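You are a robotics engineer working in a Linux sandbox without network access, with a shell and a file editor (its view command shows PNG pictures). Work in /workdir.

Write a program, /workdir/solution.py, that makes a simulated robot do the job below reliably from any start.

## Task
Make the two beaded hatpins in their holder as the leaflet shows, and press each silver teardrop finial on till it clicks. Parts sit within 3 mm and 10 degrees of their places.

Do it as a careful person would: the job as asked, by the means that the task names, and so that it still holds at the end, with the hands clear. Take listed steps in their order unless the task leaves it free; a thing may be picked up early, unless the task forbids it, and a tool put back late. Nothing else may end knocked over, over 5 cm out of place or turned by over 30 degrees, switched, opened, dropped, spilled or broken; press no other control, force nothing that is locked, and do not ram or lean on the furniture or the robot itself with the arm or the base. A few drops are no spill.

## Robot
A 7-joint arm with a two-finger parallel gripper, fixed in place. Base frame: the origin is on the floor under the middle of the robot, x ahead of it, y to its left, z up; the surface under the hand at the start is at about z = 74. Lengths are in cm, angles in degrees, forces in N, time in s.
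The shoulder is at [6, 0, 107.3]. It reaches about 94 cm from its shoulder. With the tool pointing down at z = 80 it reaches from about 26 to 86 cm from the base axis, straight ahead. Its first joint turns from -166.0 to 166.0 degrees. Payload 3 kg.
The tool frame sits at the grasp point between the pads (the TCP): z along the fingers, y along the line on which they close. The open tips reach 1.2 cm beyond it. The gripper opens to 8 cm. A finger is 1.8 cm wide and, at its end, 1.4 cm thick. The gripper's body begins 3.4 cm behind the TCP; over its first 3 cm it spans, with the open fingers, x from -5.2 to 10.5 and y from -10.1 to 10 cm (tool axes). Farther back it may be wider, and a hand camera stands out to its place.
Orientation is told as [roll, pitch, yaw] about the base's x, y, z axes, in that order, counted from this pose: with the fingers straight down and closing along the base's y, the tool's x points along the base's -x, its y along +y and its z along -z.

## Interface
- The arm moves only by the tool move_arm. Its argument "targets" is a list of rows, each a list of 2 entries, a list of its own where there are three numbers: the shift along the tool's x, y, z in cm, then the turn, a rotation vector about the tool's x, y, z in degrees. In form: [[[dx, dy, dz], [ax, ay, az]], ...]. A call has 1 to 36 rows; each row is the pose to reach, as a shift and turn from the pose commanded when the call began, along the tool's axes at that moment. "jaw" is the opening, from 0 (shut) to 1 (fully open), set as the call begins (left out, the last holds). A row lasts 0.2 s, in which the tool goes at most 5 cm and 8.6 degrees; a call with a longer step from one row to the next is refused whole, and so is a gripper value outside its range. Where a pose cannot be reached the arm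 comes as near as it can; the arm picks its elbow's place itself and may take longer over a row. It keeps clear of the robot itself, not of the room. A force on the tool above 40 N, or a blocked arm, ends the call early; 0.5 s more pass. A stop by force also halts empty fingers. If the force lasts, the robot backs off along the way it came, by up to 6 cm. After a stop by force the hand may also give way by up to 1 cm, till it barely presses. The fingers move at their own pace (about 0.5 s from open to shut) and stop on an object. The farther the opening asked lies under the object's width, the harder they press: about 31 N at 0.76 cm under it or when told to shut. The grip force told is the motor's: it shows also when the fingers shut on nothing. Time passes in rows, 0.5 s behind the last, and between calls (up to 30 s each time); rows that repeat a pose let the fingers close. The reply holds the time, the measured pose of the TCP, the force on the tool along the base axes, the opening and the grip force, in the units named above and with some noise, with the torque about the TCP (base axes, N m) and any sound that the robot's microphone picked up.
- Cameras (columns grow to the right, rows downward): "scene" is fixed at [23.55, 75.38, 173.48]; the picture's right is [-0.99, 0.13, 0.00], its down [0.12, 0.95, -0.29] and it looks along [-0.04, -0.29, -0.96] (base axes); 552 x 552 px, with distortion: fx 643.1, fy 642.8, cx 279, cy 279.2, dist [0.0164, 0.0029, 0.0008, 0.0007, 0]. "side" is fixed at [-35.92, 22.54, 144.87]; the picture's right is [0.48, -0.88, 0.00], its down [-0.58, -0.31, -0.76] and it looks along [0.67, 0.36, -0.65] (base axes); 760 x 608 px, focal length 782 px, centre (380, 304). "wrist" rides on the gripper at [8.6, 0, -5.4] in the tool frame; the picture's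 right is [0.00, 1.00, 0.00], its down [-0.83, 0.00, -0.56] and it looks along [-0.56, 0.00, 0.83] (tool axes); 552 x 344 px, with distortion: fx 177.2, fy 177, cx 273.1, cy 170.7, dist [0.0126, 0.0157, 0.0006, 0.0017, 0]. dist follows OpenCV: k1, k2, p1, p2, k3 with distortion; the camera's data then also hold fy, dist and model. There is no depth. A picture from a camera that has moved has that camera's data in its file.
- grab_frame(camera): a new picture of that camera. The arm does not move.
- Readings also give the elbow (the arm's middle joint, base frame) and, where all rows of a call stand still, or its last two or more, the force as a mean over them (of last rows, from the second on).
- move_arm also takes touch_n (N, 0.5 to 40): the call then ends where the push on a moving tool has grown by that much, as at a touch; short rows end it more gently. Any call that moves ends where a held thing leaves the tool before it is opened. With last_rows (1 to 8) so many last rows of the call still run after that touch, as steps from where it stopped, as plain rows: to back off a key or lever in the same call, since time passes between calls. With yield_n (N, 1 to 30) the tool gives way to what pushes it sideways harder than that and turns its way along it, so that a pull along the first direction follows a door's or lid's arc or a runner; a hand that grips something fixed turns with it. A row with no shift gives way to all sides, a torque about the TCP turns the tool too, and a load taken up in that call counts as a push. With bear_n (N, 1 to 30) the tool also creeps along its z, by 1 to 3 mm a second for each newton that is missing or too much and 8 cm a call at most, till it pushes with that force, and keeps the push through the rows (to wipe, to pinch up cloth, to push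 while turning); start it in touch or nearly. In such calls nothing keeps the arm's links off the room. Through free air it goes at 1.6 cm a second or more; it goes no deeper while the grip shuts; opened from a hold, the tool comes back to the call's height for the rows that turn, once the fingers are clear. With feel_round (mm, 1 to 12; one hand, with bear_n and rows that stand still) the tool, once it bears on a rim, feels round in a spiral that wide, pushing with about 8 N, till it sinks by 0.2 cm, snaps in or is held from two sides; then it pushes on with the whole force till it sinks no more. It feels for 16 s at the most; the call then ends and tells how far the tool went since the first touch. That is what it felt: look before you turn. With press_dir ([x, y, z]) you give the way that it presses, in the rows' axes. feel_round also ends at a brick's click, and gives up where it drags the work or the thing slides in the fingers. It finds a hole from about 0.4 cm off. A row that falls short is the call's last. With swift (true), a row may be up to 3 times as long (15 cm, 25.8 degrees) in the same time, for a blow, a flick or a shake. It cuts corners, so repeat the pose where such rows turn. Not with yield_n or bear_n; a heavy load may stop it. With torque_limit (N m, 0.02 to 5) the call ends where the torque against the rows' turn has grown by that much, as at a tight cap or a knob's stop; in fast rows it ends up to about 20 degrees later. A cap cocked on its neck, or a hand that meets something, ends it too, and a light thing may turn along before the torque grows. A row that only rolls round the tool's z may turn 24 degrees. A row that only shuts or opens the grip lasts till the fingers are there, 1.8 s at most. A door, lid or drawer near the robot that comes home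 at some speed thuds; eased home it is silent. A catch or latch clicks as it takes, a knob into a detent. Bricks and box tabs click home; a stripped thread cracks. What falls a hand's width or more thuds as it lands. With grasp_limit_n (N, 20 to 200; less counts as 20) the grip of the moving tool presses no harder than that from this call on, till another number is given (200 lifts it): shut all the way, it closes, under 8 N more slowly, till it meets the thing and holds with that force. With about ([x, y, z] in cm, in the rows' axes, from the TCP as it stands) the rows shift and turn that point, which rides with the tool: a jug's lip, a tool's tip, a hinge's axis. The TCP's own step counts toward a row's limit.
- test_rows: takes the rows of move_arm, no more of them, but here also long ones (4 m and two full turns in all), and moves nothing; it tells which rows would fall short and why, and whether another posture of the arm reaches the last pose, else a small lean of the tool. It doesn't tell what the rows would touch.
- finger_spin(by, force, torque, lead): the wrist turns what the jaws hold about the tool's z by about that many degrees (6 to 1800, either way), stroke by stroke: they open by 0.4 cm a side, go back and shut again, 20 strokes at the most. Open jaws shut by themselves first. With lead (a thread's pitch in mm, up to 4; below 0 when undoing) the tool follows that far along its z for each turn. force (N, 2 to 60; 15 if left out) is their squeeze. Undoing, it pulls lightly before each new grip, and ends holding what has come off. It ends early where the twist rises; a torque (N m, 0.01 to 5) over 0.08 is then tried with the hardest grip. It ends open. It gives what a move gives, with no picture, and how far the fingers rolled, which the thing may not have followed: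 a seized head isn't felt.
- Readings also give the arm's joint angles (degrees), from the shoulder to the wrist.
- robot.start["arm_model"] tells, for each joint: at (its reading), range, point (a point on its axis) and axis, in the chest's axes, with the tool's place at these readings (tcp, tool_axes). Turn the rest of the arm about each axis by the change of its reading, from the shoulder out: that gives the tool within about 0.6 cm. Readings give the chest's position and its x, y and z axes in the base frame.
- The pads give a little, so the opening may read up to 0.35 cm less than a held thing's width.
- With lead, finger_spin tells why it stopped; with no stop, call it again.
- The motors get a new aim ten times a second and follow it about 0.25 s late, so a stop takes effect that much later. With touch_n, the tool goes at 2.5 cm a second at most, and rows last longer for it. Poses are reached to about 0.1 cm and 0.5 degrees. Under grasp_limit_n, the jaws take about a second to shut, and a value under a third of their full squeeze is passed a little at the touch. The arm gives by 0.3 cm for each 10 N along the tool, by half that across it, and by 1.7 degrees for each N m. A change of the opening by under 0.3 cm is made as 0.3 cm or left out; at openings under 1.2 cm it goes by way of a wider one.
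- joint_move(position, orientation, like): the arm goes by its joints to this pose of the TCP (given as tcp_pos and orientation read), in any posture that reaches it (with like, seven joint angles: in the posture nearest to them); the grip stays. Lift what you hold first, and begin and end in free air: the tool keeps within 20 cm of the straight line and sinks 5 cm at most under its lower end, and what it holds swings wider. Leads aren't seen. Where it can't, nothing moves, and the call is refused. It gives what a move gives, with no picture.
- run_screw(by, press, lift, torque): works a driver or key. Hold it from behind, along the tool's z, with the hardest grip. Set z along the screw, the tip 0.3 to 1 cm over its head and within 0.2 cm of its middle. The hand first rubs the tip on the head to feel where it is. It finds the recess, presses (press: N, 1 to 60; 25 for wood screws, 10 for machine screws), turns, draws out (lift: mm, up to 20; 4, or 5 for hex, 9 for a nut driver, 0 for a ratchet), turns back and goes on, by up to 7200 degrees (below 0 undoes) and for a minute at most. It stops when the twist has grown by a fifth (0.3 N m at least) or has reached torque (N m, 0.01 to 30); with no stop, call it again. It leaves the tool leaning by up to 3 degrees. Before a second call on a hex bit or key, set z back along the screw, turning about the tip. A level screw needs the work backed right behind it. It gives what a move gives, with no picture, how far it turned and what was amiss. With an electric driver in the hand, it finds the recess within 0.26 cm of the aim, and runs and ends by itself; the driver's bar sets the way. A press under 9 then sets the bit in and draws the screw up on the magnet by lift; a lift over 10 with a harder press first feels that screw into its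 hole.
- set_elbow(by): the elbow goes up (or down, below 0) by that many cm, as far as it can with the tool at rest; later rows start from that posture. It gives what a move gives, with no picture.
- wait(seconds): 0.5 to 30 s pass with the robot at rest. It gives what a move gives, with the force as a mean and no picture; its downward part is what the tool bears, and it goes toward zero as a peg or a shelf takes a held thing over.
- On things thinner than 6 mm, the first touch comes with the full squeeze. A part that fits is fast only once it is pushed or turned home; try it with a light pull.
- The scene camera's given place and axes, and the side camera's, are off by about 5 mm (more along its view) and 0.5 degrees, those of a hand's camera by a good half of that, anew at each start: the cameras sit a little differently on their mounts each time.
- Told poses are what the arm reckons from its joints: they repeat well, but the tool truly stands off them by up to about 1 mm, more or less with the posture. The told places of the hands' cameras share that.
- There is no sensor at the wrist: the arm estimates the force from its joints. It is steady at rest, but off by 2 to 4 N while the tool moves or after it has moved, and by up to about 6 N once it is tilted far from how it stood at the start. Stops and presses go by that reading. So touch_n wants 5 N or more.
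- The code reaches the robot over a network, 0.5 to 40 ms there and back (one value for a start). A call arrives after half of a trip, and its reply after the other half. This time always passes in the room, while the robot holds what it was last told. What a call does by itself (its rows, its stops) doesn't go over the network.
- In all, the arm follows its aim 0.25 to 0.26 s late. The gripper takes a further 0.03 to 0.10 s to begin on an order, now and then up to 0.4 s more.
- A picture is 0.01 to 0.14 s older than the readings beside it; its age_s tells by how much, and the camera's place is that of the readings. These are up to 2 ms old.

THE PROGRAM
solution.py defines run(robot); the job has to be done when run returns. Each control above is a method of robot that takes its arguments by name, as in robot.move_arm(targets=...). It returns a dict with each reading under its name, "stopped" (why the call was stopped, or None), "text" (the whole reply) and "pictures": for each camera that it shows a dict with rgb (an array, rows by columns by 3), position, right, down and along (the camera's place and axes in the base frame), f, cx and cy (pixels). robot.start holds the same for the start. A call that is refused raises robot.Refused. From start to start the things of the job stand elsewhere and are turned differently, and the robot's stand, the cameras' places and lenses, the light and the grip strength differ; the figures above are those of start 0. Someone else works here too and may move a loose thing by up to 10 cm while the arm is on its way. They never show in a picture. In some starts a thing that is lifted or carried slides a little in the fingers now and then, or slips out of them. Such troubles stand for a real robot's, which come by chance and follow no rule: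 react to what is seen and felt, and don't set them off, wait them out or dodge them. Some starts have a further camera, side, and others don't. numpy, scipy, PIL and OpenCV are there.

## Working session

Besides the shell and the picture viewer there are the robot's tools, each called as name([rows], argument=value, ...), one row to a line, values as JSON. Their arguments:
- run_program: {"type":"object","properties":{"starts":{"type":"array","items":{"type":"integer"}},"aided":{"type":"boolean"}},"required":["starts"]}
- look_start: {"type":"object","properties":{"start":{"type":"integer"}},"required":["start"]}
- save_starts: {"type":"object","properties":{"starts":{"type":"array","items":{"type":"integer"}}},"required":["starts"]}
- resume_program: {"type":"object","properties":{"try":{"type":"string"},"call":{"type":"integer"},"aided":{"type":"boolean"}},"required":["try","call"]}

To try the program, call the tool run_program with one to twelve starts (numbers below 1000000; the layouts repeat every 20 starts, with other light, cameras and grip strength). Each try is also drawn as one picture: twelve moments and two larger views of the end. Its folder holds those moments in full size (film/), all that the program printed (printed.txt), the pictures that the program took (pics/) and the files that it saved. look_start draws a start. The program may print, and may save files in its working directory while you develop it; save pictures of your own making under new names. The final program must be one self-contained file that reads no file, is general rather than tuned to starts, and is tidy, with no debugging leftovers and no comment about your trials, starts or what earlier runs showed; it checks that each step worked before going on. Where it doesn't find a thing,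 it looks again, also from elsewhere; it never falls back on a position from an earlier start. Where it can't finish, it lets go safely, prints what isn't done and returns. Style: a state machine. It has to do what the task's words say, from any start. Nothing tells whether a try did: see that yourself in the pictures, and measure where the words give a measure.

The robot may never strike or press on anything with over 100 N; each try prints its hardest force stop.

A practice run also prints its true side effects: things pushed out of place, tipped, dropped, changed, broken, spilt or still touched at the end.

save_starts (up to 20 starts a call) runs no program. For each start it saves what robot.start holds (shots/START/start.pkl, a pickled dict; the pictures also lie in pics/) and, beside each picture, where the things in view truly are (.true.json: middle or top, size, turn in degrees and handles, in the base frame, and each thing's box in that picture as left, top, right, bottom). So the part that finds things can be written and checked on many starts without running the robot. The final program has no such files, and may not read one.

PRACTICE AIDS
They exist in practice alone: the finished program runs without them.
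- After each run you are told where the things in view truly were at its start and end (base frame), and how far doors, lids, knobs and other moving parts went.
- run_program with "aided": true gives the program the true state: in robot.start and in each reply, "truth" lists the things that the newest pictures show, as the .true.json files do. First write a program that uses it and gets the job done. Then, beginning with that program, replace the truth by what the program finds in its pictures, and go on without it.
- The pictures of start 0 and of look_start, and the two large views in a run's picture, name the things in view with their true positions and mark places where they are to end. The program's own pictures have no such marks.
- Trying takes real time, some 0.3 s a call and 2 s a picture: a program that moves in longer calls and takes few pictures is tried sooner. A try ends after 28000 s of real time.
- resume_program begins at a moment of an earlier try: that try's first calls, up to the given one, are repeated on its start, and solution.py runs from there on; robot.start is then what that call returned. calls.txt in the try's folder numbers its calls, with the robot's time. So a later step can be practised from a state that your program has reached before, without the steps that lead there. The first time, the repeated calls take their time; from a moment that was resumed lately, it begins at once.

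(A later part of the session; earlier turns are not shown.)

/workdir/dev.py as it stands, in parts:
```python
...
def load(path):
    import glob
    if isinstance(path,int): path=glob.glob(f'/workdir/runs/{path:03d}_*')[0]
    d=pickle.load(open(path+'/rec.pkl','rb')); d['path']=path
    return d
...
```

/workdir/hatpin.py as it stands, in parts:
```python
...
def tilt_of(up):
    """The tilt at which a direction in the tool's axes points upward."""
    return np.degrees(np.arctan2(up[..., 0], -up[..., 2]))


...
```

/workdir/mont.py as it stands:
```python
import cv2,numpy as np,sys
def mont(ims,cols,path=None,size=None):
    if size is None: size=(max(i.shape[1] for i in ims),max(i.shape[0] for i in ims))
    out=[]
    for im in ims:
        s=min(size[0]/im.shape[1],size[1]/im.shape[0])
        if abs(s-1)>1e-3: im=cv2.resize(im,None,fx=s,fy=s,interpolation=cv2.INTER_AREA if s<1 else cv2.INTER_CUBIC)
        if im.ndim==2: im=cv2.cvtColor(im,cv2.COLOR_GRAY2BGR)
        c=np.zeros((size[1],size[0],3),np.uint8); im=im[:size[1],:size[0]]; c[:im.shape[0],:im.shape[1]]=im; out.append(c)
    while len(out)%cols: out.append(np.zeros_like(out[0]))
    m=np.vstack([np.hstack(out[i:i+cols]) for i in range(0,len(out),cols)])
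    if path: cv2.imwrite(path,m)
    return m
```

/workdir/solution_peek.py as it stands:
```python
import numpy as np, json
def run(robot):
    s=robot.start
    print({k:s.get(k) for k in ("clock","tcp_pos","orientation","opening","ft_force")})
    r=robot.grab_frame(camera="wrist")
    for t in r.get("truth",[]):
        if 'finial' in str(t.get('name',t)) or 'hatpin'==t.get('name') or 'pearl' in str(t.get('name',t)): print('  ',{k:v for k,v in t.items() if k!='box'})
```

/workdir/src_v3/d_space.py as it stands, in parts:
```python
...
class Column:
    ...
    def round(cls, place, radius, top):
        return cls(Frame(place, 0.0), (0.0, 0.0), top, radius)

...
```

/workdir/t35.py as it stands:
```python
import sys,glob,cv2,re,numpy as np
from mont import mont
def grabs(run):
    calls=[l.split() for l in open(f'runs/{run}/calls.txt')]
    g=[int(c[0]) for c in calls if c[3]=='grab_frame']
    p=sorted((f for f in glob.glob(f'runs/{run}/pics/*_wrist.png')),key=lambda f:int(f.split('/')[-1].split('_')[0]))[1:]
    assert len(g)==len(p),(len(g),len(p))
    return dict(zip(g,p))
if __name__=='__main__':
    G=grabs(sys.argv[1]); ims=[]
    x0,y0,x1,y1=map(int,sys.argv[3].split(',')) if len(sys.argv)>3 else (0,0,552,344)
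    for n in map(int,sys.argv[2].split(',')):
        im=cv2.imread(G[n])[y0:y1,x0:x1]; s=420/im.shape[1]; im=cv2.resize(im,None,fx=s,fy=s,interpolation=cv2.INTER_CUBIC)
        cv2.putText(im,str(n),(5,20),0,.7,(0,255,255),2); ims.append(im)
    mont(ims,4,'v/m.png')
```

run_program(starts=[410,411,412,413,414,415,416,417,418,419])

```text
start 410: the program ran to its end; ended at 936 s after 593 calls; force stops 0; side effects: none; picture: runs/053_start410/film.png
truly, at the start (base frame, cm): hatpin middle [37.9, 60.6, 80.8], turned 93.0 degrees; fluted bead middle [22.1, 44.0, 74.4], turned 167.0 degrees; faceted bead middle [23.0, 51.0, 75.0], turned 169.0 degrees; glass pearl middle [9.5, 70.6, 74.8], turned -25.0 degrees; barrel bead middle [11.0, 59.7, 75.6], turned -145.0 degrees; hatpin middle [43.5, 60.8, 80.8], turned 93.0 degrees; barrel bead middle [-2.2, 79.8, 74.8], turned 62.0 degrees; fluted bead middle [1.6, 72.9, 74.4], turned -52.0 degrees; faceted bead middle [29.9, 55.4, 75.0], turned 34.0 degrees; glass pearl middle [29.7, 46.7, 74.7], turned -26.0 degrees; teardrop finial middle [37.4, 71.1, 74.6], turned 13.0 degrees; teardrop finial middle [31.2, 50.9, 74.6], turned 0.0 degrees; acorn nut middle [-12.3, 52.1, 75.7], turned 90.0 degrees; acorn nut middle [-8.7, 49.0, 75.7], turned 90.0 degrees; acorn nut middle [-12.3, 58.3, 75.7], turned 90.0 degrees; acorn nut middle [-8.7, 55.2, 75.7], turned 90.0 degrees
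truly, at the end (base frame, cm): hatpin middle [20.9, 63.5, 81.4], turned 141.0 degrees; fluted bead middle [20.9, 63.5, 80.9], turned -170.0 degrees; faceted bead middle [21.0, 63.5, 82.4], turned -171.0 degrees; glass pearl middle [28.1, 63.4, 85.7], turned 125.0 degrees; barrel bead middle [20.9, 63.4, 85.6], turned 155.0 degrees; hatpin middle [28.1, 63.5, 81.4], turned 96.0 degrees; barrel bead middle [28.1, 63.5, 81.3], turned 96.0 degrees; fluted bead middle [28.1, 63.5, 82.5], turned -53.0 degrees; faceted bead middle [28.1, 63.5, 84.0], turned 40.0 degrees; glass pearl middle [21.0, 63.5, 84.1], turned 8.0 degrees; teardrop finial middle [20.9, 63.5, 87.4], turned -64.0 degrees; teardrop finial middle [28.1, 63.5, 87.4], turned -34.0 degrees; hatpin holder middle [24.5, 63.5, 76.8], turned 0.0 degrees; hatpin leaflet middle [24.5, 86.1, 87.3], turned 0.0 degrees; pin board middle [40.9, 57.3, 75.8], turned 3.0 degrees; bead board middle [4.1, 60.8, 74.6], turned -1.0 degrees
Both hatpins are made, and both finials have clicked.

start 411: the program ran to its end; ended at 935 s after 606 calls; force stops 0; side effects: none; picture: runs/053_start411/film.png
truly, at the start (base frame, cm): hatpin middle [42.8, 69.7, 80.8], turned 92.0 degrees; fluted bead middle [17.5, 64.0, 74.7], turned -98.0 degrees; faceted bead middle [7.2, 49.4, 75.0], turned 179.0 degrees; glass pearl middle [27.6, 60.6, 74.7], turned 20.0 degrees; barrel bead middle [13.2, 50.7, 74.8], turned 6.0 degrees; hatpin middle [48.4, 69.9, 80.8], turned 92.0 degrees; barrel bead middle [35.4, 49.8, 74.8], turned 20.0 degrees; fluted bead middle [25.9, 49.4, 74.4], turned 9.0 degrees; faceted bead middle [35.1, 57.4, 75.0], turned 106.0 degrees; glass pearl middle [26.6, 76.0,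 74.7], turned 82.0 degrees; teardrop finial middle [56.4, 62.1, 74.6], turned 164.0 degrees; teardrop finial middle [40.8, 57.1, 74.5], turned -110.0 degrees
truly, at the end (base frame, cm): hatpin middle [25.8, 68.5, 81.4], turned 127.0 degrees; fluted bead middle [33.1, 68.5, 82.5], turned 17.0 degrees; faceted bead middle [25.8, 68.4, 82.4], turned 178.0 degrees; glass pearl middle [33.1, 68.5, 85.7], turned 21.0 degrees; barrel bead middle [25.9, 68.5, 85.6], turned 16.0 degrees; hatpin middle [33.1, 68.5, 81.4], turned 147.0 degrees; barrel bead middle [33.1, 68.5, 81.3], turned 50.0 degrees; fluted bead middle [25.9, 68.5, 80.9], turned 26.0 degrees; faceted bead middle [33.1, 68.5, 84.0], turned 136.0 degrees; glass pearl middle [25.8, 68.4, 84.1], turned 91.0 degrees; teardrop finial middle [25.8, 68.5, 87.4], turned -81.0 degrees; teardrop finial middle [33.1, 68.5, 87.4], turned 137.0 degrees; hatpin holder middle [29.5, 68.5, 76.8], turned 0.0 degrees; hatpin leaflet middle [31.0, 89.3, 87.3], turned 3.0 degrees; pin board middle [45.8, 66.4, 75.8], turned 2.0 degrees; bead board middle [9.6, 67.7, 74.6], turned -3.0 degrees
Both hatpins are made, and both finials have clicked.

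start 412: the program ran to its end; ended at 895 s after 575 calls; force stops 0; side effects: none; picture: runs/053_start412/film.png
truly, at the start (base frame, cm): hatpin middle [39.4, 62.3, 80.8], turned 97.0 degrees; fluted bead middle [7.0, 70.1, 75.2], turned 124.0 degrees; faceted bead middle [-1.0, 74.8, 75.0], turned -96.0 degrees; glass pearl middle [14.0, 44.0, 74.7], turned 66.0 degrees; barrel bead middle [19.7, 42.9, 74.8], turned 79.0 degrees; hatpin middle [44.9, 63.0, 80.8], turned 97.0 degrees; barrel bead middle [13.9, 53.8, 74.8], turned -105.0 degrees; fluted bead middle [-4.1, 48.9, 74.4], turned 62.0 degrees; faceted bead middle [18.5, 46.5, 75.0], turned 92.0 degrees; glass pearl middle [28.2, 54.7, 74.7], turned 179.0 degrees; teardrop finial middle [30.6, 69.6, 74.6], turned -38.0 degrees; teardrop finial middle [17.6, 51.6, 74.6], turned -176.0 degrees; acorn nut middle [-12.3, 52.1, 75.7], turned 90.0 degrees; acorn nut middle [-8.7, 49.0, 75.7], turned 90.0 degrees; acorn nut middle [-8.7, 55.2, 75.7], turned 90.0 degrees; acorn nut middle [-12.3, 58.3, 75.7], turned 90.0 degrees
truly, at the end (base frame, cm): hatpin middle [20.9, 63.5, 81.4], turned 130.0 degrees; fluted bead middle [20.9, 63.5, 80.9], turned 126.0 degrees; faceted bead middle [20.9, 63.5, 82.4], turned -112.0 degrees; glass pearl middle [20.9, 63.5, 84.1], turned 71.0 degrees; barrel bead middle [20.9, 63.5, 85.6], turned 68.0 degrees; hatpin middle [28.1, 63.5, 81.4], turned 88.0 degrees; barrel bead middle [28.1, 63.4, 81.3], turned 168.0 degrees; fluted bead middle [28.1, 63.4, 82.5], turned 2.0 degrees; faceted bead middle [28.1, 63.5, 84.0], turned 113.0 degrees; glass pearl middle [28.1, 63.5, 85.7], turned 176.0 degrees; teardrop finial middle [20.9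, 63.5, 87.4], turned -59.0 degrees; teardrop finial middle [28.1, 63.5, 87.4], turned -48.0 degrees; hatpin holder middle [24.5, 63.5, 76.8], turned 0.0 degrees; hatpin leaflet middle [33.7, 83.1, 87.3], turned -3.0 degrees; pin board middle [42.6, 59.3, 75.8], turned 7.0 degrees; bead board middle [4.5, 62.0, 74.6], turned 0.0 degrees
Both hatpins are made, and both finials have clicked.

start 413: the program ran to its end; ended at 1031 s after 678 calls; force stops 0; side effects: none; picture: runs/053_start413/film.png
truly, at the start (base frame, cm): hatpin middle [39.2, 50.6, 80.8], turned 107.0 degrees; fluted bead middle [26.7, 49.2, 74.4], turned 14.0 degrees; faceted bead middle [37.2, 63.1, 75.0], turned -50.0 degrees; glass pearl middle [2.1, 49.7, 75.5], turned 64.0 degrees; barrel bead middle [15.9, 65.8, 74.8], turned 164.0 degrees; hatpin middle [44.5, 52.3, 80.8], turned 107.0 degrees; barrel bead middle [17.1, 37.9, 74.8], turned -58.0 degrees; fluted bead middle [15.3, 51.2, 74.4], turned 173.0 degrees; faceted bead middle [-0.6, 68.9, 75.0], turned 56.0 degrees; glass pearl middle [18.6, 46.1, 74.7], turned -60.0 degrees; teardrop finial middle [30.0, 40.7, 74.6], turned 113.0 degrees; teardrop finial middle [51.6, 69.4, 74.6], turned -119.0 degrees; pin board middle [43.0, 48.2, 75.8], turned 17.0 degrees
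truly, at the end (base frame, cm): hatpin middle [20.9, 58.5, 81.4], turned 126.0 degrees; fluted bead middle [28.1, 58.5, 82.5], turned 35.0 degrees; faceted bead middle [20.9, 58.5, 82.4], turned -29.0 degrees; glass pearl middle [20.8, 58.4, 84.1], turned 63.0 degrees; barrel bead middle [21.0, 58.4, 85.6], turned 175.0 degrees; hatpin middle [28.1, 58.5, 81.4], turned 122.0 degrees; barrel bead middle [28.1, 58.5, 81.3], turned -47.0 degrees; fluted bead middle [20.9, 58.5, 80.9], turned 176.0 degrees; faceted bead middle [28.2, 58.5, 84.0], turned 54.0 degrees; glass pearl middle [28.1, 58.5, 85.7], turned -40.0 degrees; teardrop finial middle [28.1, 58.5, 87.4], turned -88.0 degrees; teardrop finial middle [20.9, 58.5, 87.4], turned 131.0 degrees; hatpin holder middle [24.5, 58.5, 76.8], turned 0.0 degrees; pin board middle [42.9, 48.2, 75.8], turned 18.0 degrees; hatpin leaflet middle [20.2, 82.1, 87.3], turned 0.0 degrees; bead board middle [4.4, 57.0, 74.6], turned 0.0 degrees
Trouble: the teal barrel bead does not go into its place.
Trouble: the part slipped out of the fingers.
Trouble: the silver finial is not in its place on the left hatpin.
Both hatpins are made, and both finials have clicked.

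start 414: the program ran to its end; ended at 954 s after 604 calls; force stops 0; side effects: none; picture: runs/053_start414/film.png
truly, at the start (base frame, cm): hatpin middle [35.1, 55.8, 80.8], turned 76.0 degrees; fluted bead middle [10.5, 40.8, 74.4], turned 171.0 degrees; faceted bead middle [0.0, 56.0, 75.8], turned 79.0 degrees; glass pearl middle [17.6, 40.9, 74.7], turned -63.0 degrees; barrel bead middle [6.2, 41.0, 74.8], turned 38.0 degrees; hatpin middle [40.5, 54.5, 80.8], turned 76.0 degrees; barrel bead middle [22.1, 41.9, 74.8], turned -23.0 degrees; fluted bead middle [7.1, 61.9, 74.4], turned -52.0 degrees; faceted bead middle [9.9, 46.2, 75.0], turned -21.0 degrees; glass pearl middle [26.0, 51.8, 74.7], turned 6.0 degrees; teardrop finial middle [36.0, 61.2, 74.6], turned 116.0 degrees; teardrop finial middle [16.5, 61.2, 74.6], turned -32.0 degrees; pin board middle [37.1, 51.8, 75.8], turned -14.0 degrees
truly, at the end (base frame, cm): hatpin middle [10.9, 53.5, 81.4], turned 130.0 degrees; fluted bead middle [18.0, 53.5, 82.5], turned 178.0 degrees; faceted bead middle [10.9, 53.6, 82.4], turned 49.0 degrees; glass pearl middle [10.9, 53.5, 84.1], turned -46.0 degrees; barrel bead middle [10.8, 53.5, 85.6], turned 37.0 degrees; hatpin middle [18.1, 53.5, 81.4], turned 74.0 degrees; barrel bead middle [18.1, 53.5, 81.3], turned -21.0 degrees; fluted bead middle [10.9, 53.5, 80.9], turned -47.0 degrees; faceted bead middle [18.1, 53.5, 84.0], turned -24.0 degrees; glass pearl middle [18.0, 53.4, 85.7], turned 66.0 degrees; teardrop finial middle [18.1, 53.5, 87.4], turned 167.0 degrees; teardrop finial middle [10.9, 53.5, 87.4], turned -52.0 degrees; hatpin holder middle [14.5, 53.5, 76.8], turned 0.0 degrees; hatpin leaflet middle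 [16.3, 76.8, 87.3], turned 1.0 degrees; pin board middle [37.0, 51.9, 75.8], turned -13.0 degrees; bead board middle [-5.5, 52.0, 74.6], turned 0.0 degrees
Trouble: the purple faceted bead has gone from its place.
Both hatpins are made, and both finials have clicked.

start 415: the program ran to its end; ended at 903 s after 576 calls; force stops 0; side effects: none; picture: runs/053_start415/film.png
truly, at the start (base frame, cm): hatpin middle [70.4, 26.0, 80.8], turned 48.0 degrees; fluted bead middle [36.4, 35.2, 74.4], turned 60.0 degrees; faceted bead middle [33.0, 44.5, 75.8], turned 23.0 degrees; glass pearl middle [43.8, 61.8, 74.7], turned 139.0 degrees; barrel bead middle [39.7, 60.8, 74.8], turned 142.0 degrees; hatpin middle [74.6, 22.2, 80.8], turned 48.0 degrees; barrel bead middle [41.3, 24.7, 74.8], turned -110.0 degrees; fluted bead middle [44.8, 65.8, 74.4], turned -76.0 degrees; faceted bead middle [42.6, 56.4, 75.8], turned -87.0 degrees; glass pearl middle [54.2, 48.7, 74.7], turned 145.0 degrees; teardrop finial middle [52.6, 19.9, 74.6], turned 37.0 degrees; teardrop finial middle [46.8, 28.4, 74.6], turned -64.0 degrees; acorn nut middle [21.4, 48.7, 75.7], turned 44.0 degrees; acorn nut middle [25.8, 53.0, 75.7], turned 44.0 degrees; spare green bead middle [36.1, 50.9, 75.8], turned 45.0 degrees; acorn nut middle [21.1, 53.4, 75.7], turned 44.0 degrees
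truly, at the end (base frame, cm): hatpin middle [52.6, 37.2, 81.4], turned 80.0 degrees; fluted bead middle [52.6, 37.2, 80.9], turned 54.0 degrees; faceted bead middle [52.7, 37.2, 82.4], turned -38.0 degrees; glass pearl middle [52.6, 37.2, 84.1], turned 167.0 degrees; barrel bead middle [52.6, 37.2, 85.6], turned 47.0 degrees; hatpin middle [57.7, 32.1, 81.4], turned 51.0 degrees; barrel bead middle [57.6, 32.1, 81.3], turned -105.0 degrees; fluted bead middle [57.6, 32.1, 82.5], turned -50.0 degrees; faceted bead middle [57.7, 32.1, 84.0], turned -101.0 degrees; glass pearl middle [57.7, 32.0, 85.7], turned 141.0 degrees; teardrop finial middle [57.7, 32.1, 87.4], turned -96.0 degrees; teardrop finial middle [52.6, 37.2, 87.4], turned -130.0 degrees; hatpin holder middle [55.2, 34.6, 76.8], turned -45.0 degrees; hatpin leaflet middle [72.2, 49.4, 87.3], turned -42.0 degrees; pin board middle [70.2, 21.6, 75.8], turned -41.0 degrees; bead board middle [40.0, 47.7, 74.6], turned -45.0 degrees
Both hatpins are made, and both finials have clicked.

start 416: the program ran to its end; ended at 881 s after 564 calls; force stops 0; side effects: none; picture: runs/053_start416/film.png
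truly, at the start (base frame, cm): hatpin middle [33.2, 70.3, 80.8], turned 103.0 degrees; fluted bead middle [19.4, 60.6, 74.4], turned -92.0 degrees; faceted bead middle [21.6, 50.1, 75.0], turned 139.0 degrees; glass pearl middle [17.6, 76.5, 74.7], turned -33.0 degrees; barrel bead middle [17.6, 55.0, 74.8], turned -179.0 degrees; hatpin middle [38.7, 71.5, 80.8], turned 103.0 degrees; barrel bead middle [23.4, 56.3, 74.8], turned -35.0 degrees; fluted bead middle [8.4, 50.2, 74.4], turned -2.0 degrees; faceted bead middle [-3.6, 70.8, 75.8], turned 10.0 degrees; glass pearl middle [5.9, 55.2, 74.7], turned -82.0 degrees; teardrop finial middle [32.3, 78.9, 74.6], turned -101.0 degrees; teardrop finial middle [17.2, 51.7, 74.6], turned 96.0 degrees; acorn nut middle [-13.7, 54.0, 75.7], turned 90.0 degrees; acorn nut middle [-17.3, 57.1, 75.7], turned 90.0 degrees; acorn nut middle [-13.7, 60.2, 75.7], turned 90.0 degrees; acorn nut middle [-17.3, 63.3, 75.7], turned 90.0 degrees
truly, at the end (base frame, cm): hatpin middle [15.9, 68.5, 81.4], turned 127.0 degrees; fluted bead middle [23.1, 68.4, 82.5], turned -94.0 degrees; faceted bead middle [15.9, 68.4, 82.4], turned 158.0 degrees; glass pearl middle [15.9, 68.5, 84.1], turned -45.0 degrees; barrel bead middle [15.9, 68.4, 85.6], turned -168.0 degrees; hatpin middle [23.1, 68.5, 81.4], turned 157.0 degrees; barrel bead middle [23.1, 68.4, 81.3], turned -16.0 degrees; fluted bead middle [15.9, 68.5, 80.9], turned -1.0 degrees; faceted bead middle [23.1, 68.6, 84.0], turned 30.0 degrees; glass pearl middle [23.1, 68.5, 85.7], turned -82.0 degrees; teardrop finial middle [15.9, 68.5, 87.4], turned 85.0 degrees; teardrop finial middle [23.1, 68.5, 87.4], turned -80.0 degrees; hatpin holder middle [19.5, 68.5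, 76.8], turned 0.0 degrees; hatpin leaflet middle [19.5, 91.1, 87.3], turned 0.0 degrees; pin board middle [36.7, 67.6, 75.8], turned 13.0 degrees; bead board middle [-2.0, 67.0, 74.6], turned 5.0 degrees
Both hatpins are made, and both finials have clicked.

start 417: the program ran to its end; ended at 1016 s after 647 calls; force stops 0; side effects: none; picture: runs/053_start417/film.png
truly, at the start (base frame, cm): hatpin middle [46.0, 58.2, 80.8], turned 75.0 degrees; fluted bead middle [-5.5, 59.5, 74.4], turned -165.0 degrees; faceted bead middle [17.8, 66.3, 75.0], turned 97.0 degrees; glass pearl middle [6.6, 45.2, 74.7], turned -1.0 degrees; barrel bead middle [8.6, 38.3, 74.8], turned -12.0 degrees; hatpin middle [51.4, 56.8, 80.8], turned 75.0 degrees; barrel bead middle [26.3, 40.8, 74.8], turned 175.0 degrees; fluted bead middle [-0.3, 40.1, 74.4], turned -158.0 degrees; faceted bead middle [43.1, 66.7, 75.0], turned 123.0 degrees; glass pearl middle [28.8, 48.4, 74.7], turned 174.0 degrees; teardrop finial middle [29.5, 66.5, 74.6], turned -73.0 degrees; teardrop finial middle [22.9, 66.4, 74.6], turned 147.0 degrees; pin board middle [47.9, 54.2, 75.8], turned -15.0 degrees; hatpin holder middle [24.5, 58.5, 76.8], turned 0.0 degrees
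truly, at the end (base frame, cm): hatpin middle [20.9, 58.5, 81.4], turned 149.0 degrees; fluted bead middle [20.9, 58.5, 80.9], turned 113.0 degrees; faceted bead middle [20.9, 58.5, 82.4], turned 105.0 degrees; glass pearl middle [20.9, 58.5, 84.1], turned -1.0 degrees; barrel bead middle [20.9, 58.5, 85.6], turned -13.0 degrees; hatpin middle [28.1, 58.5, 81.4], turned 95.0 degrees; barrel bead middle [28.1, 58.4, 81.3], turned -139.0 degrees; fluted bead middle [28.1, 58.5, 82.5], turned -164.0 degrees; faceted bead middle [28.0, 58.5, 84.0], turned 144.0 degrees; glass pearl middle [28.0, 58.5, 85.7], turned -165.0 degrees; teardrop finial middle [28.1, 58.5, 87.4], turned -64.0 degrees; teardrop finial middle [20.9, 58.5, 87.4], turned -154.0 degrees; hatpin holder middle [24.5, 58.5, 76.8], turned 0.0 degrees; hatpin leaflet middle [24.5, 81.1, 87.3], turned 0.0 degrees; pin board middle [47.7, 54.3, 75.8], turned -14.0 degrees; bead board middle [4.5, 57.0, 74.6], turned 0.0 degrees
Trouble: the teal barrel bead has gone from its place.
Trouble: the part slipped out of the fingers.
Trouble: the silver finial is not in its place on the left hatpin.
Both hatpins are made, and both finials have clicked.

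start 418: the program ran to its end; ended at 994 s after 641 calls; force stops 1, the hardest at 40 N; side effects: none; picture: runs/053_start418/film.png
truly, at the start (base frame, cm): hatpin middle [70.5, 20.4, 80.8], turned 68.0 degrees; fluted bead middle [35.2, 36.2, 74.4], turned 172.0 degrees; faceted bead middle [53.5, 53.1, 75.8], turned 150.0 degrees; glass pearl middle [65.7, 41.9, 74.7], turned 84.0 degrees; barrel bead middle [44.3, 34.5, 74.8], turned 17.0 degrees; hatpin middle [75.7, 18.2, 80.8], turned 68.0 degrees; barrel bead middle [42.5, 55.5, 74.8], turned 140.0 degrees; fluted bead middle [70.5, 38.6, 74.4], turned -79.0 degrees; faceted bead middle [36.6, 40.7, 75.0], turned -86.0 degrees; glass pearl middle [54.1, 29.8, 74.7], turned -67.0 degrees; teardrop finial middle [78.4, 28.2, 74.6], turned -19.0 degrees; teardrop finial middle [73.9, 32.1, 74.6], turned 44.0 degrees; hatpin holder middle [62.2, 34.6, 76.8], turned -45.0 degrees; bead board middle [47.0, 47.7, 74.6], turned -45.0 degrees; spare green bead middle [43.1, 50.9, 75.8], turned 45.0 degrees; acorn nut middle [28.5, 47.9, 75.7], turned 45.0 degrees
truly, at the end (base frame, cm): hatpin middle [59.6, 37.2, 81.4], turned 81.0 degrees; fluted bead middle [64.8, 32.0, 82.5], turned 161.0 degrees; faceted bead middle [59.6, 37.1, 82.4], turned 145.0 degrees; glass pearl middle [59.6, 37.1, 84.1], turned 93.0 degrees; barrel bead middle [59.7, 37.2, 85.6], turned 22.0 degrees; hatpin middle [64.7, 32.1, 81.4], turned 88.0 degrees; barrel bead middle [64.8, 32.1, 81.3], turned -128.0 degrees; fluted bead middle [59.6, 37.2, 80.9], turned -72.0 degrees; faceted bead middle [64.8, 32.1, 84.0], turned -91.0 degrees; glass pearl middle [64.7, 32.1, 85.7], turned -52.0 degrees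; teardrop finial middle [64.7, 32.1, 87.4], turned -120.0 degrees; teardrop finial middle [59.6, 37.2, 87.4], turned -125.0 degrees; hatpin holder middle [62.2, 34.6, 76.8], turned -45.0 degrees; hatpin leaflet middle [78.5, 49.4, 87.3], turned -45.0 degrees; pin board middle [71.8, 16.2, 75.8], turned -23.0 degrees; bead board middle [47.0, 47.7, 74.6], turned -45.0 degrees
Both hatpins are made, and both finials have clicked.

start 419: the program ran to its end; ended at 863 s after 558 calls; force stops 0; side effects: none; picture: runs/053_start419/film.png
truly, at the start (base frame, cm): hatpin middle [71.4, 16.5, 80.8], turned 42.0 degrees; fluted bead middle [47.0, 25.2, 74.4], turned 58.0 degrees; faceted bead middle [67.0, 23.7, 75.0], turned 72.0 degrees; glass pearl middle [28.0, 25.6, 74.7], turned -26.0 degrees; barrel bead middle [38.5, 28.5, 74.8], turned 9.0 degrees; hatpin middle [75.2, 12.3, 80.8], turned 42.0 degrees; barrel bead middle [53.9, 39.3, 74.8], turned -170.0 degrees; fluted bead middle [58.2, 38.5, 74.4], turned 61.0 degrees; faceted bead middle [35.8, 51.2, 75.0], turned 139.0 degrees; glass pearl middle [39.8, 48.7, 75.5], turned -164.0 degrees; teardrop finial middle [44.0, 28.7, 74.6], turned 53.0 degrees; teardrop finial middle [40.5, 25.3, 74.6], turned 125.0 degrees; spare green bead middle [36.1, 43.8, 75.8], turned 45.0 degrees; bead board middle [40.0, 40.7, 74.6], turned -45.0 degrees; acorn nut middle [25.8, 45.2, 75.7], turned 45.0 degrees; hatpin holder middle [55.2, 27.6, 76.8], turned -45.0 degrees
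truly, at the end (base frame, cm): hatpin middle [52.6, 30.1, 81.4], turned 95.0 degrees; fluted bead middle [52.5, 30.1, 80.9], turned 65.0 degrees; faceted bead middle [52.5, 30.0, 82.4], turned 78.0 degrees; glass pearl middle [52.5, 30.1, 84.1], turned -32.0 degrees; barrel bead middle [52.6, 30.1, 85.6], turned 158.0 degrees; hatpin middle [57.7, 25.0, 81.4], turned 51.0 degrees; barrel bead middle [57.6, 25.0, 81.3], turned -166.0 degrees; fluted bead middle [57.6, 25.0, 82.5], turned 66.0 degrees; faceted bead middle [57.6, 25.0, 84.0], turned -133.0 degrees; glass pearl middle [57.6, 25.1, 85.7], turned 141.0 degrees; teardrop finial middle [57.7, 25.0, 87.4], turned -104.0 degrees; teardrop finial middle [52.6, 30.1, 87.4], turned -126.0 degrees; hatpin holder middle [55.2, 27.6, 76.8], turned -45.0 degrees; hatpin leaflet middle [71.1, 43.5, 87.3], turned -45.0 degrees; pin board middle [70.8, 12.1, 75.8], turned -47.0 degrees; bead board middle [40.0, 40.7, 74.6], turned -45.0 degrees
Both hatpins are made, and both finials have clicked.
```

```bash
cd /workdir; md5sum solution.py hatpin.py; python3 - <<'E'
calls=[l.split() for l in open('runs/053_start413/calls.txt')]
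print(' '.join(c[0]+{'grab_frame':'G','move_arm':'m','joint_move':'J'}.get(c[3],c[3]) for c in calls[150:300]))
E
```

```text
0b3b25fa1d6a67e5eb3d0f266fe9a3ca  solution.py
0b3b25fa1d6a67e5eb3d0f266fe9a3ca  hatpin.py
151m 152G 153J 154G 155J 156G 157m 158J 159m 160G 161m 162m 163m 164m 165J 166m 167G 168m 169G 170m 171m 172G 173m 174m 175m 176m 177G 178m 179m 180J 181m 182G 183m 184G 185m 186m 187m 188m 189m 190G 191m 192m 193m 194m 195G 196m 197m 198J 199m 200G 201m 202G 203m 204m 205G 206m 207m 208m 209m 210m 211m 212G 213m 214J 215m 216m 217m 218m 219m 220J 221G 222J 223G 224J 225G 226m 227J 228m 229G 230m 231m 232m 233m 234J 235m 236G 237m 238G 239m 240m 241m 242m 243G 244m 245m 246m 247m 248m 249m 250J 251m 252G 253m 254J 255m 256G 257m 258J 259m 260G 261m 262J 263m 264G 265m 266J 267m 268G 269m 270J 271m 272G 273m 274m 275m 276m 277m 278J 279m 280G 281m 282G 283m 284m 285m 286m 287m 288G 289m 290m 291m 292m 293J 294m 295G 296m 297J 298G 299m 300J
```

View /workdir/runs/053_start413/film.png

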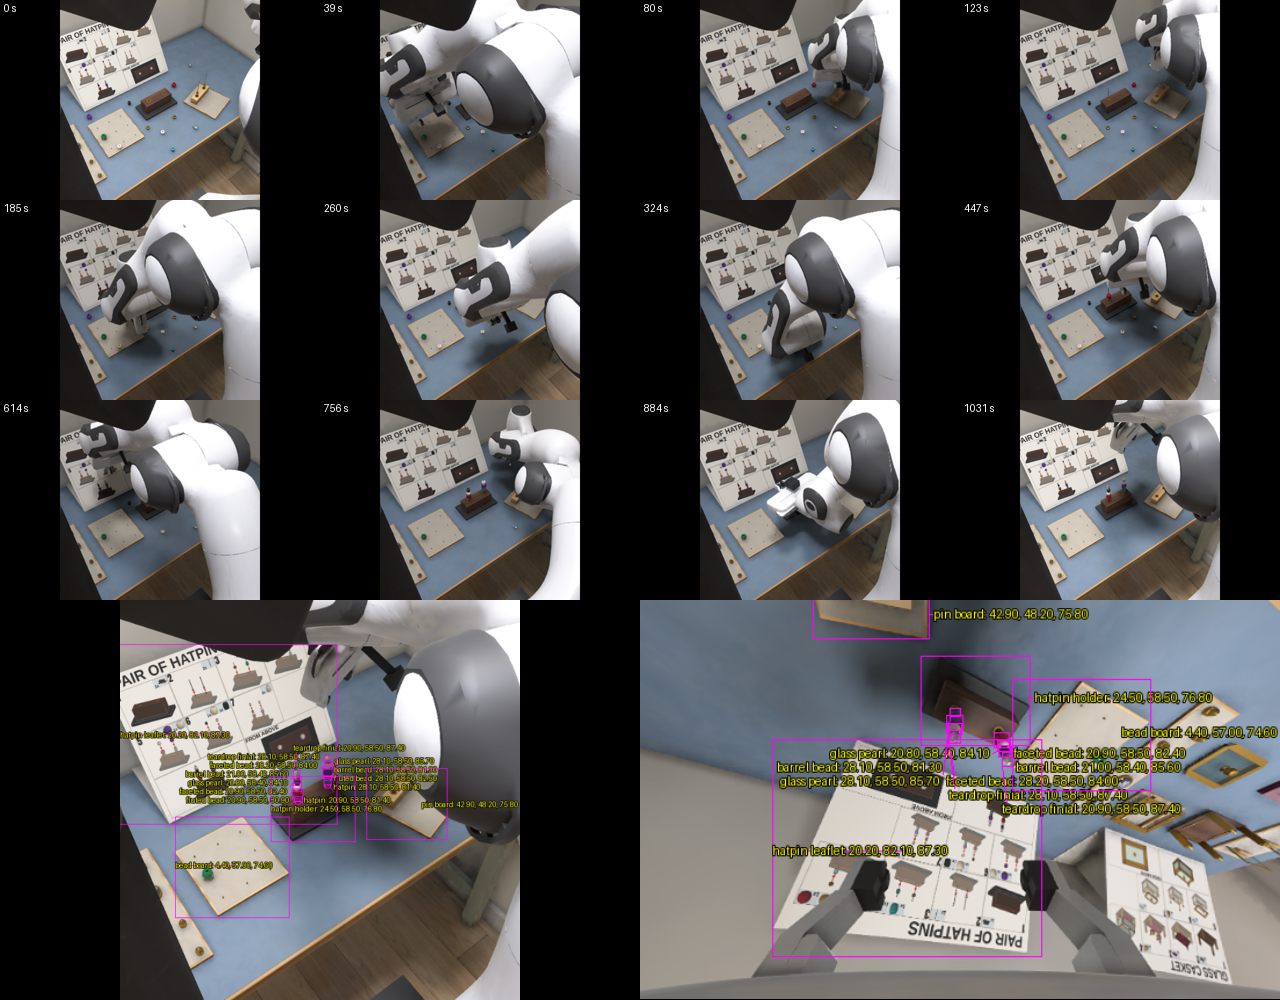

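```bash
cd /workdir; python3 t35.py 053_start413 160,167,169,172,177,182,190,195,205,212,238,243 160,60,400,260
```

```text
(no output)
```

View /workdir/v/m.png

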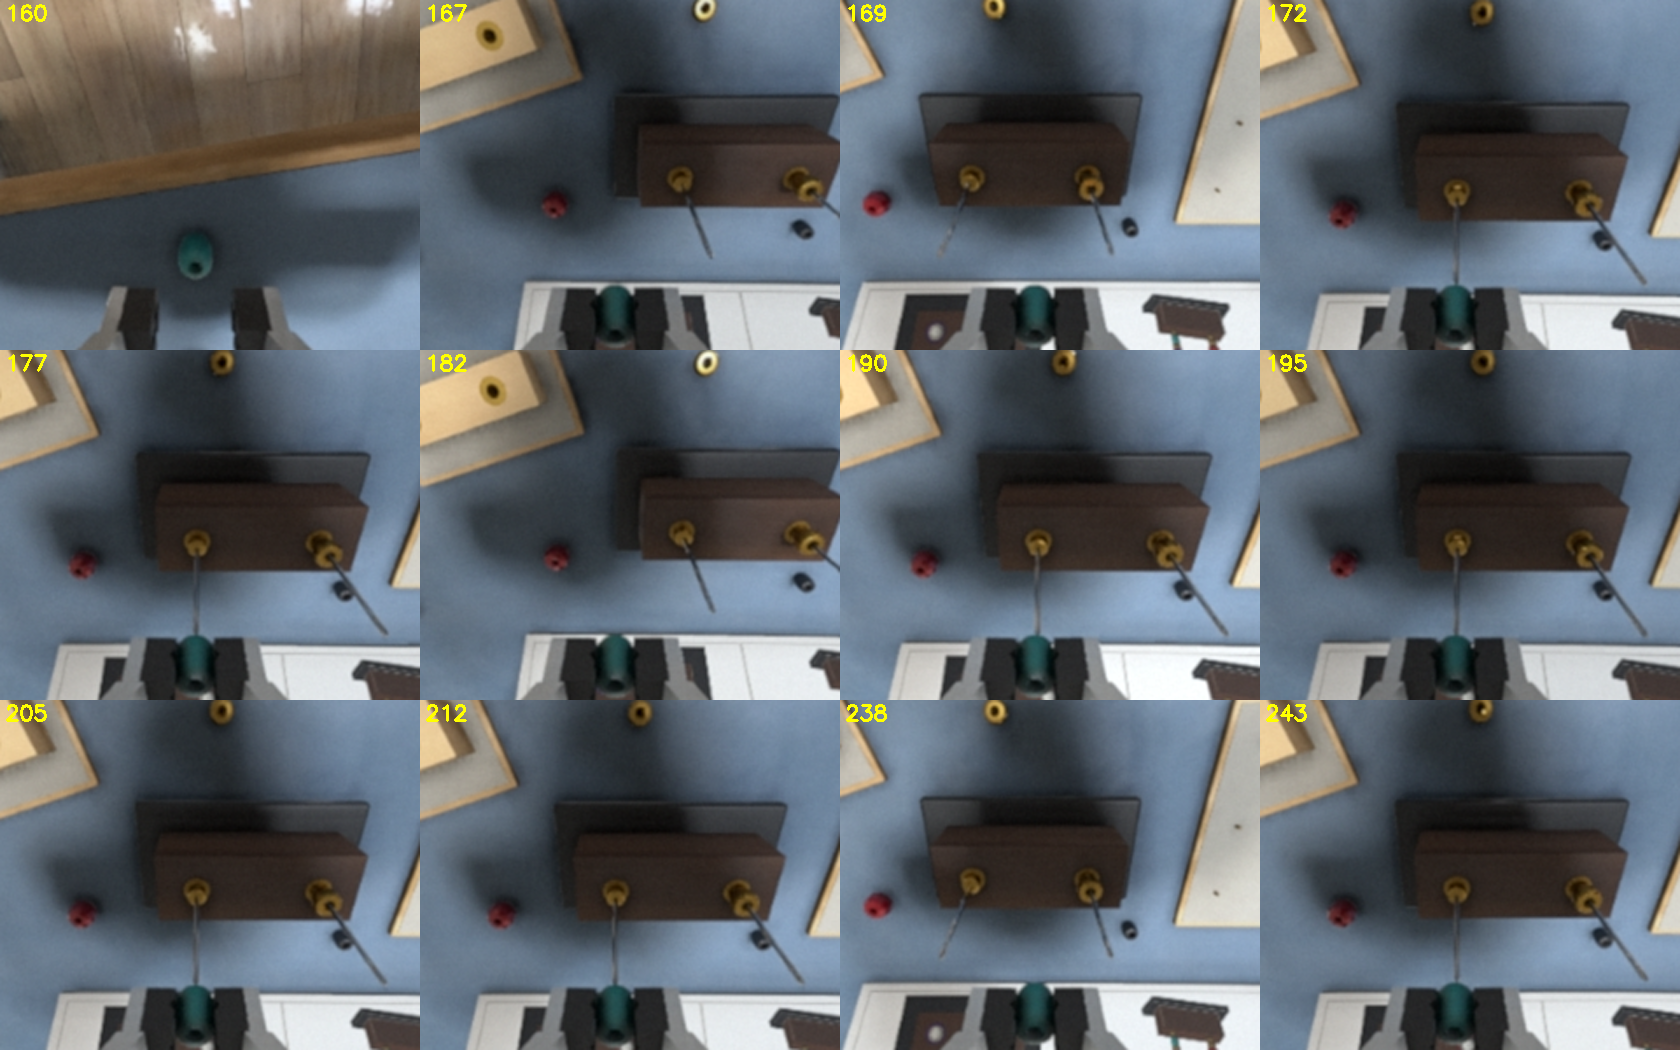

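```bash
cd /workdir; sed -i "s/if 'finial' in str(t.get('name',t)) or 'hatpin'==t.get('name') or 'pearl' in str(t.get('name',t))/if t.get('name') in ('hatpin','barrel bead')/" solution_peek.py; cp solution_peek.py solution.py; python3 - <<'E'
import json,t35
G=t35.grabs('053_start413')
for n in 160,167,169,172,190,205,238,243:
    j=json.load(open(G[n].replace('.png','.json'))); print(n,{k:j[k] for k in ('position','along') if k in j})
E
```

```text
160 {'position': [15.79, 29.82, 84.59], 'along': [0.0844, 0.4834, -0.8713]}
167 {'position': [32.14, 50.3, 96.93], 'along': [-0.0016, 0.4861, -0.8739]}
169 {'position': [24.23, 50.26, 96.86], 'along': [-0.0052, 0.4906, -0.8714]}
172 {'position': [28.18, 50.04, 95.61], 'along': [-0.0004, 0.4865, -0.8737]}
190 {'position': [28.23, 49.94, 95.56], 'along': [0.0021, 0.491, -0.8711]}
205 {'position': [28.21, 50.03, 95.55], 'along': [-0.0017, 0.4902, -0.8716]}
238 {'position': [24.2, 50.17, 97.02], 'along': [-0.0051, 0.4843, -0.8748]}
243 {'position': [28.24, 50.13, 95.63], 'along': [-0.0039, 0.4902, -0.8716]}
```

resume_program(try="053_start413", call=173, aided=true)

```text
start 413: the program ran to its end; ended at 271 s after 1 calls; force stops 0; side effects: hatpin bead is still touched; picture: runs/054_start413/film.png
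truly, at the start (base frame, cm): hatpin middle [39.2, 50.6, 80.8], turned 107.0 degrees; fluted bead middle [26.7, 49.2, 74.4], turned 14.0 degrees; faceted bead middle [37.2, 63.1, 75.0], turned -50.0 degrees; glass pearl middle [2.1, 49.7, 75.5], turned 64.0 degrees; barrel bead middle [15.9, 65.8, 74.8], turned 164.0 degrees; hatpin middle [44.5, 52.3, 80.8], turned 107.0 degrees; barrel bead middle [17.1, 37.9, 74.8], turned -58.0 degrees; fluted bead middle [15.3, 51.2, 74.4], turned 173.0 degrees; faceted bead middle [-0.6, 68.9, 75.0], turned 56.0 degrees; glass pearl middle [18.6, 46.1, 74.7], turned -60.0 degrees; teardrop finial middle [30.0, 40.7, 74.6], turned 113.0 degrees; teardrop finial middle [51.6, 69.4, 74.6], turned -119.0 degrees; pin board middle [43.0, 48.2, 75.8], turned 17.0 degrees
truly, at the end (base frame, cm): hatpin middle [20.9, 58.5, 81.4], turned 126.0 degrees; fluted bead middle [26.7, 49.2, 74.4], turned 14.0 degrees; faceted bead middle [37.2, 63.1, 75.0], turned -50.0 degrees; glass pearl middle [2.1, 49.7, 75.5], turned 64.0 degrees; barrel bead middle [15.9, 65.8, 74.8], turned 164.0 degrees; hatpin middle [28.1, 58.5, 81.4], turned 124.0 degrees; barrel bead middle [28.1, 58.2, 87.9], turned -77.0 degrees; fluted bead middle [21.0, 58.5, 80.9], turned 176.0 degrees; faceted bead middle [-0.6, 68.9, 75.0], turned 56.0 degrees; glass pearl middle [18.6, 46.1, 74.7], turned -60.0 degrees; teardrop finial middle [30.0, 40.7, 74.6], turned 113.0 degrees; teardrop finial middle [51.6, 69.4, 74.6], turned -119.0 degrees; hatpin holder middle [24.5, 58.5, 76.8], turned 0.0 degrees; pin board middle [42.9, 48.2, 75.8], turned 18.0 degrees; hatpin leaflet middle [20.2, 82.1, 87.3], turned 0.0 degrees; bead board middle [4.5, 57.0, 74.6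], turned 0.0 degrees
{'clock': 271.1, 'tcp_pos': [28.05, 58.28, 88.58], 'orientation': [-0.1, 5.1, 90.2], 'opening': 1.24, 'ft_force': [-0.1, -0.7, 0.9]}
   {'name': 'hatpin', 'centre': [20.9, 58.5, 81.4], 'size': [1.0, 1.0, 11.3], 'yaw': 126.0, 'tilt': 0, 'foot_top_z': [75.8, 87.1]}
   {'name': 'barrel bead', 'centre': [15.9, 65.8, 74.8], 'size': [1.4, 1.4, 1.6], 'yaw': 164.0, 'tilt': 0, 'foot_top_z': [74.0, 75.6]}
   {'name': 'hatpin', 'centre': [28.1, 58.5, 81.4], 'size': [1.0, 1.0, 11.3], 'yaw': 124.0, 'tilt': 0, 'foot_top_z': [75.8, 87.1]}
   {'name': 'barrel bead', 'centre': [28.1, 58.2, 87.9], 'size': [1.4, 1.4, 1.6], 'yaw': -77.0, 'tilt': 0, 'foot_top_z': [87.1, 88.7]}
```

```bash
cd /workdir; cp hatpin_v10.py solution.py; md5sum solution.py
```

```text
0b3b25fa1d6a67e5eb3d0f266fe9a3ca  solution.py
```

```bash
cd /workdir; cat > t45.py <<'E'
import glob,dev,numpy as np,hatpin as H,collections
rows=[]
for path in sorted(glob.glob('runs/0[345]*/rec.pkl')):
    if path[5:8]=='043': continue
    d=dev.load(path[:-8]); ev=d['extra']['ev']; out=[]
    for i,e in enumerate(ev):
        if e['state']!='aim' or 'trouble' in e or e['kind']=='hatpin' or 'trouble' in ev[i+1] and 'slipped' in ev[i+1]['trouble']: continue
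        k=0 if 'left' in e['stack'] else 1; pin=e['pins'][k]; s=e['socks'][k]
        tip=pin['centre']+H.PIN_TIP*pin['axis']-s; ax=e['entry']['axes']; side=ax[:,1]; fwd=np.cross(side,H.UP)
        ps=[p for p in d['pics'] if p['tag']==i]
        tr=[t for t in ps[-1]['truth'] or [] if t['name']=='hatpin' and np.hypot(*(np.array(t['centre'])-s)[:2])<1.5]
        if not tr: continue
        ok=ev[i+2]['state']=='verify'; n=sum(1 for f in ev[:i] if f['state']=='press' or 0)
        rows.append((tip@fwd,tip@side,tr[0]['tilt'],ok,H.tilt_of(ax[2]),pin['score'])); out.append('%s%+.2f/%d%s'%(e['kind'][:2],tip@fwd,tr[0]['tilt'],'' if ok else '!!'))
    print(path[5:-8],' '.join(out))
r=np.array(rows,float); print(len(r),collections.Counter(r[:,2]),'miss',(r[:,3]==0).sum())
for t in 0,1,2:
    m=r[:,2]==t; print(t,m.sum(),'fwd',r[m,0].mean().round(3),r[m,0].std().round(3),np.percentile(r[m,0],[0,2,98,100]).round(2),'side',r[m,1].mean().round(3),r[m,1].std().round(3))
E
python3 t45.py
```

```text
034_start102 go-0.02/0 te+0.04/0 re+0.11/0 go-0.05/0 gl+0.10/0 pu+0.08/0 bl-0.06/0 gl-0.01/0 si+0.06/0 si-0.05/0
034_start104 go-0.09/0 te-0.22/0 re+0.09/0 go-0.06/0 gl-0.07/0 pu+0.09/0 bl+0.09/0 gl+0.09/0 si+0.13/0 si-0.01/0
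034_start124 go+0.13/0 te-0.03/0 re+0.07/0 go+0.07/0 gl+0.17/0 pu-0.02/0 bl+0.15/0 gl+0.13/0 si+0.13/0 si-0.06/0
034_start130 go-0.19/0 te-0.04/0 re-0.02/0 go-0.00/0 gl-0.21/0 pu+0.01/0 bl-0.04/0 gl-0.31/0!! gl-0.32/0!! gl-0.33/0!! gl-0.16/0!! gl-0.12/0!! gl-0.16/0!! gl-0.20/0 si-0.36/0 si-0.17/0
034_start131 go+0.10/0 te-0.05/0 re+0.09/0 go-0.14/0 gl+0.01/0 pu-0.04/0 bl-0.00/0 gl+0.00/0 si-0.13/0!! si-0.16/0!! si-0.11/0!! si-0.14/0 si-0.07/0
034_start132 go+0.03/0 te-0.07/0 re+0.04/0 go+0.04/0 gl+0.02/0 pu+0.15/0 bl+0.08/0 gl+0.04/0 si+0.13/0 si-0.04/0
034_start133 go-0.00/0 te-0.04/0 re-0.01/0 go-0.00/0 gl+0.13/0 pu+0.07/0 bl+0.05/0 gl-0.11/0 si-0.02/0 si-0.01/0
034_start134 go+0.10/0 te-0.10/0 re+0.09/0 go-0.03/0 gl+0.14/0 pu+0.00/0 bl+0.17/0 gl+0.04/0 si+0.11/0 si-0.05/0
034_start135 go+0.01/0 te+0.01/0 re-0.13/0 go+0.10/0 gl-0.03/0 pu-0.06/0 bl+0.10/0 gl+0.03/0 si-0.10/0 si-0.05/0
034_start136 go-0.02/0 te-0.08/0 re-0.15/0 go-0.10/0 gl+0.27/0 pu-0.10/0 bl+0.09/0 gl+0.03/0 si-0.07/0 si-0.17/0
034_start137 go-0.06/0 te-0.21/0!! te+0.07/0 re-0.01/0 go+0.29/0 gl+0.09/0 pu-0.06/0 bl+0.03/0 gl+0.12/0 si-0.20/0!! si-0.21/0!! si-0.03/0 si-0.10/0
034_start21 go+0.08/0 te-0.13/0 re+0.06/0 go-0.04/0 gl+0.14/0 pu-0.20/0 bl+0.11/0 gl-0.01/0 si-0.06/0 si-0.05/0
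044_start320 go-0.07/0 te-0.03/0 re-0.03/0 go+0.04/0 gl+0.20/0 pu+0.05/0 bl+0.14/0 gl+0.14/0 si-0.09/0 si-0.11/0
044_start321 go+0.02/0 te+0.06/0 re+0.03/0 go+0.22/0 gl+0.04/0 pu+0.03/0 bl+0.05/0 gl+0.04/0 si-0.23/0 si-0.07/0
044_start322 go+0.03/0 te+0.11/0 re+0.07/0 go+0.09/0 gl+0.12/0 pu+0.05/0 bl+0.08/0 gl+0.05/0 si-0.04/0 si-0.01/0
044_start323 go+0.06/0 te-0.10/0 re-0.14/0 go+0.12/0 gl-0.04/0 pu-0.01/0 bl-0.04/0 gl+0.10/0 si+0.04/0 si-0.01/0
044_start324 go+0.04/0 te-0.09/0 re+0.04/0 go-0.09/0 gl+0.06/0 pu-0.06/0 bl+0.03/0 gl-0.06/0 si+0.00/0 si+0.01/0
044_start325 go-0.20/0 te+0.07/0 re+0.13/0 go+0.03/0 gl+0.09/0 pu+0.06/0 bl+0.09/0 gl-0.02/0 si+0.05/0 si-0.04/0
044_start326 go-0.00/0 te-0.00/0 re-0.18/0 go-0.29/0!! go+0.02/0 gl+0.02/0 pu+0.17/0 bl+0.16/0 gl+0.11/0 si+0.14/0 si+0.10/0
044_start327 go+0.05/0 te+0.16/0 re+0.04/0 go+0.07/0 gl+0.19/0 pu+0.15/0 bl+0.12/0 gl+0.06/0 si+0.13/0 si+0.09/0
044_start328 go-0.00/0 te+0.04/0 re+0.09/0 go+0.06/0 gl-0.02/0 pu+0.01/0 bl+0.23/0 gl+0.04/0 si+0.11/0 si+0.14/0
044_start329 go+0.05/0 te-0.01/0 re+0.08/0 go+0.20/0 gl+0.21/0 pu+0.27/0!! pu+0.25/0!! pu+0.03/0 bl+0.11/0 gl+0.09/0 si+0.02/0 si+0.17/0
044_start331 go+0.12/0 te-0.09/0 re+0.10/0 go-0.11/0 gl+0.05/0 pu-0.13/0 bl+0.03/0 gl+0.03/0 si-0.02/0 si-0.13/0
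044_start341 go+0.03/0 te+0.04/0 re-0.06/0 go-0.02/0 gl+0.00/0 pu+0.10/0 bl+0.14/0 gl+0.09/0 si-0.16/0 si-0.07/0
051_start104 go-0.07/0 te-0.17/0 re+0.05/0 go+0.15/0 gl-0.04/0 pu-0.04/0 bl+0.12/0 gl-0.05/0 si-0.01/0 si-0.20/0
051_start131 go+0.08/0 te-0.10/0 re-0.00/0 go-0.11/0 gl+0.13/0 pu-0.08/0 bl+0.11/0 gl+0.05/0 si+0.02/0 si+0.08/0
051_start401 go-0.03/0 te-0.24/0 re-0.06/0 go+0.24/0 gl-0.01/0 pu-0.13/0 bl+0.03/0 gl+0.08/0 si-0.03/0 si+0.12/0
051_start406 go-0.03/0 te-0.11/0 re+0.06/0 go-0.17/0 gl+0.19/0 pu-0.19/0 bl+0.07/0 gl-0.10/0 si+0.03/0 si-0.14/0
052_start21 go+0.10/0 te-0.10/0 re-0.04/0 go+0.03/0 gl+0.18/0 pu-0.15/0 bl+0.06/0 gl-0.10/0 si+0.10/0 si-0.05/0
052_start24 go-0.08/0 te-0.13/0 re+0.11/0 go-0.12/0 gl-0.15/0 bl+0.13/0 gl-0.07/0 si-0.03/0
052_start26 go+0.04/0 te-0.14/0 re-0.09/0 go-0.13/0 gl+0.02/0 pu-0.08/0 bl+0.06/0 si-0.01/0 si-0.14/0
052_start28 go-0.09/0 te-0.09/0 re-0.11/0 go+0.01/0 bl-0.16/0 gl-0.09/0!! gl-0.01/0!! gl-0.01/0!! gl-0.06/0 si-0.22/0 si+0.02/0
052_start43 go+0.07/0 go-0.01/0 gl+0.05/0 pu+0.01/0 bl+0.12/0 gl+0.01/0 si+0.10/0 si-0.16/0
052_start45 go+0.17/0 re+0.14/0 go+0.11/0 gl+0.15/0 pu+0.10/0 bl+0.04/0 si-0.13/0 si+0.15/0
052_start47 go-0.11/0 te+0.15/0 re-0.15/0 go+0.05/0 gl-0.16/0 pu-0.15/0 bl-0.03/0 gl+0.11/0 si-0.11/0 si-0.08/0
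052_start52 
359 Counter({np.float64(0.0): 359}) miss 18
0 359 fwd 0.002 0.111 [-0.36 -0.22  0.21  0.29] side 0.007 0.061/workdir/t45.py:18: RuntimeWarning: Mean of empty slice.
  m=r[:,2]==t; print(t,m.sum(),'fwd',r[m,0].mean().round(3),r[m,0].std().round(3),np.percentile(r[m,0],[0,2,98,100]).round(2),'side',r[m,1].mean().round(3),r[m,1].std().round(3))
numpy/_core/_methods.py:144: RuntimeWarning: invalid value encountered in scalar divide
  ret = ret.dtype.type(ret / rcount)
numpy/_core/_methods.py:222: RuntimeWarning: Degrees of freedom <= 0 for slice
  ret = _var(a, axis=axis, dtype=dtype, out=out, ddof=ddof,
numpy/_core/_methods.py:180: RuntimeWarning: invalid value encountered in divide
  arrmean = um.true_divide(arrmean, div, out=arrmean,
numpy/_core/_methods.py:214: RuntimeWarning: invalid value encountered in scalar divide
  ret = ret.dtype.type(ret / rcount)
Traceback (most recent call last):
  File "/workdir/t45.py", line 18, in <module>
    m=r[:,2]==t; print(t,m.sum(),'fwd',r[m,0].mean().round(3),r[m,0].std().round(3),np.percentile(r[m,0],[0,2,98,100]).round(2),'side',r[m,1].mean().round(3),r[m,1].std().round(3))
                                                                                    ~~~~~~~~~~~~~^^^^^^^^^^^^^^^^^^^^^
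IndexError: index -1 is out of bounds for axis 0 with size 0
```

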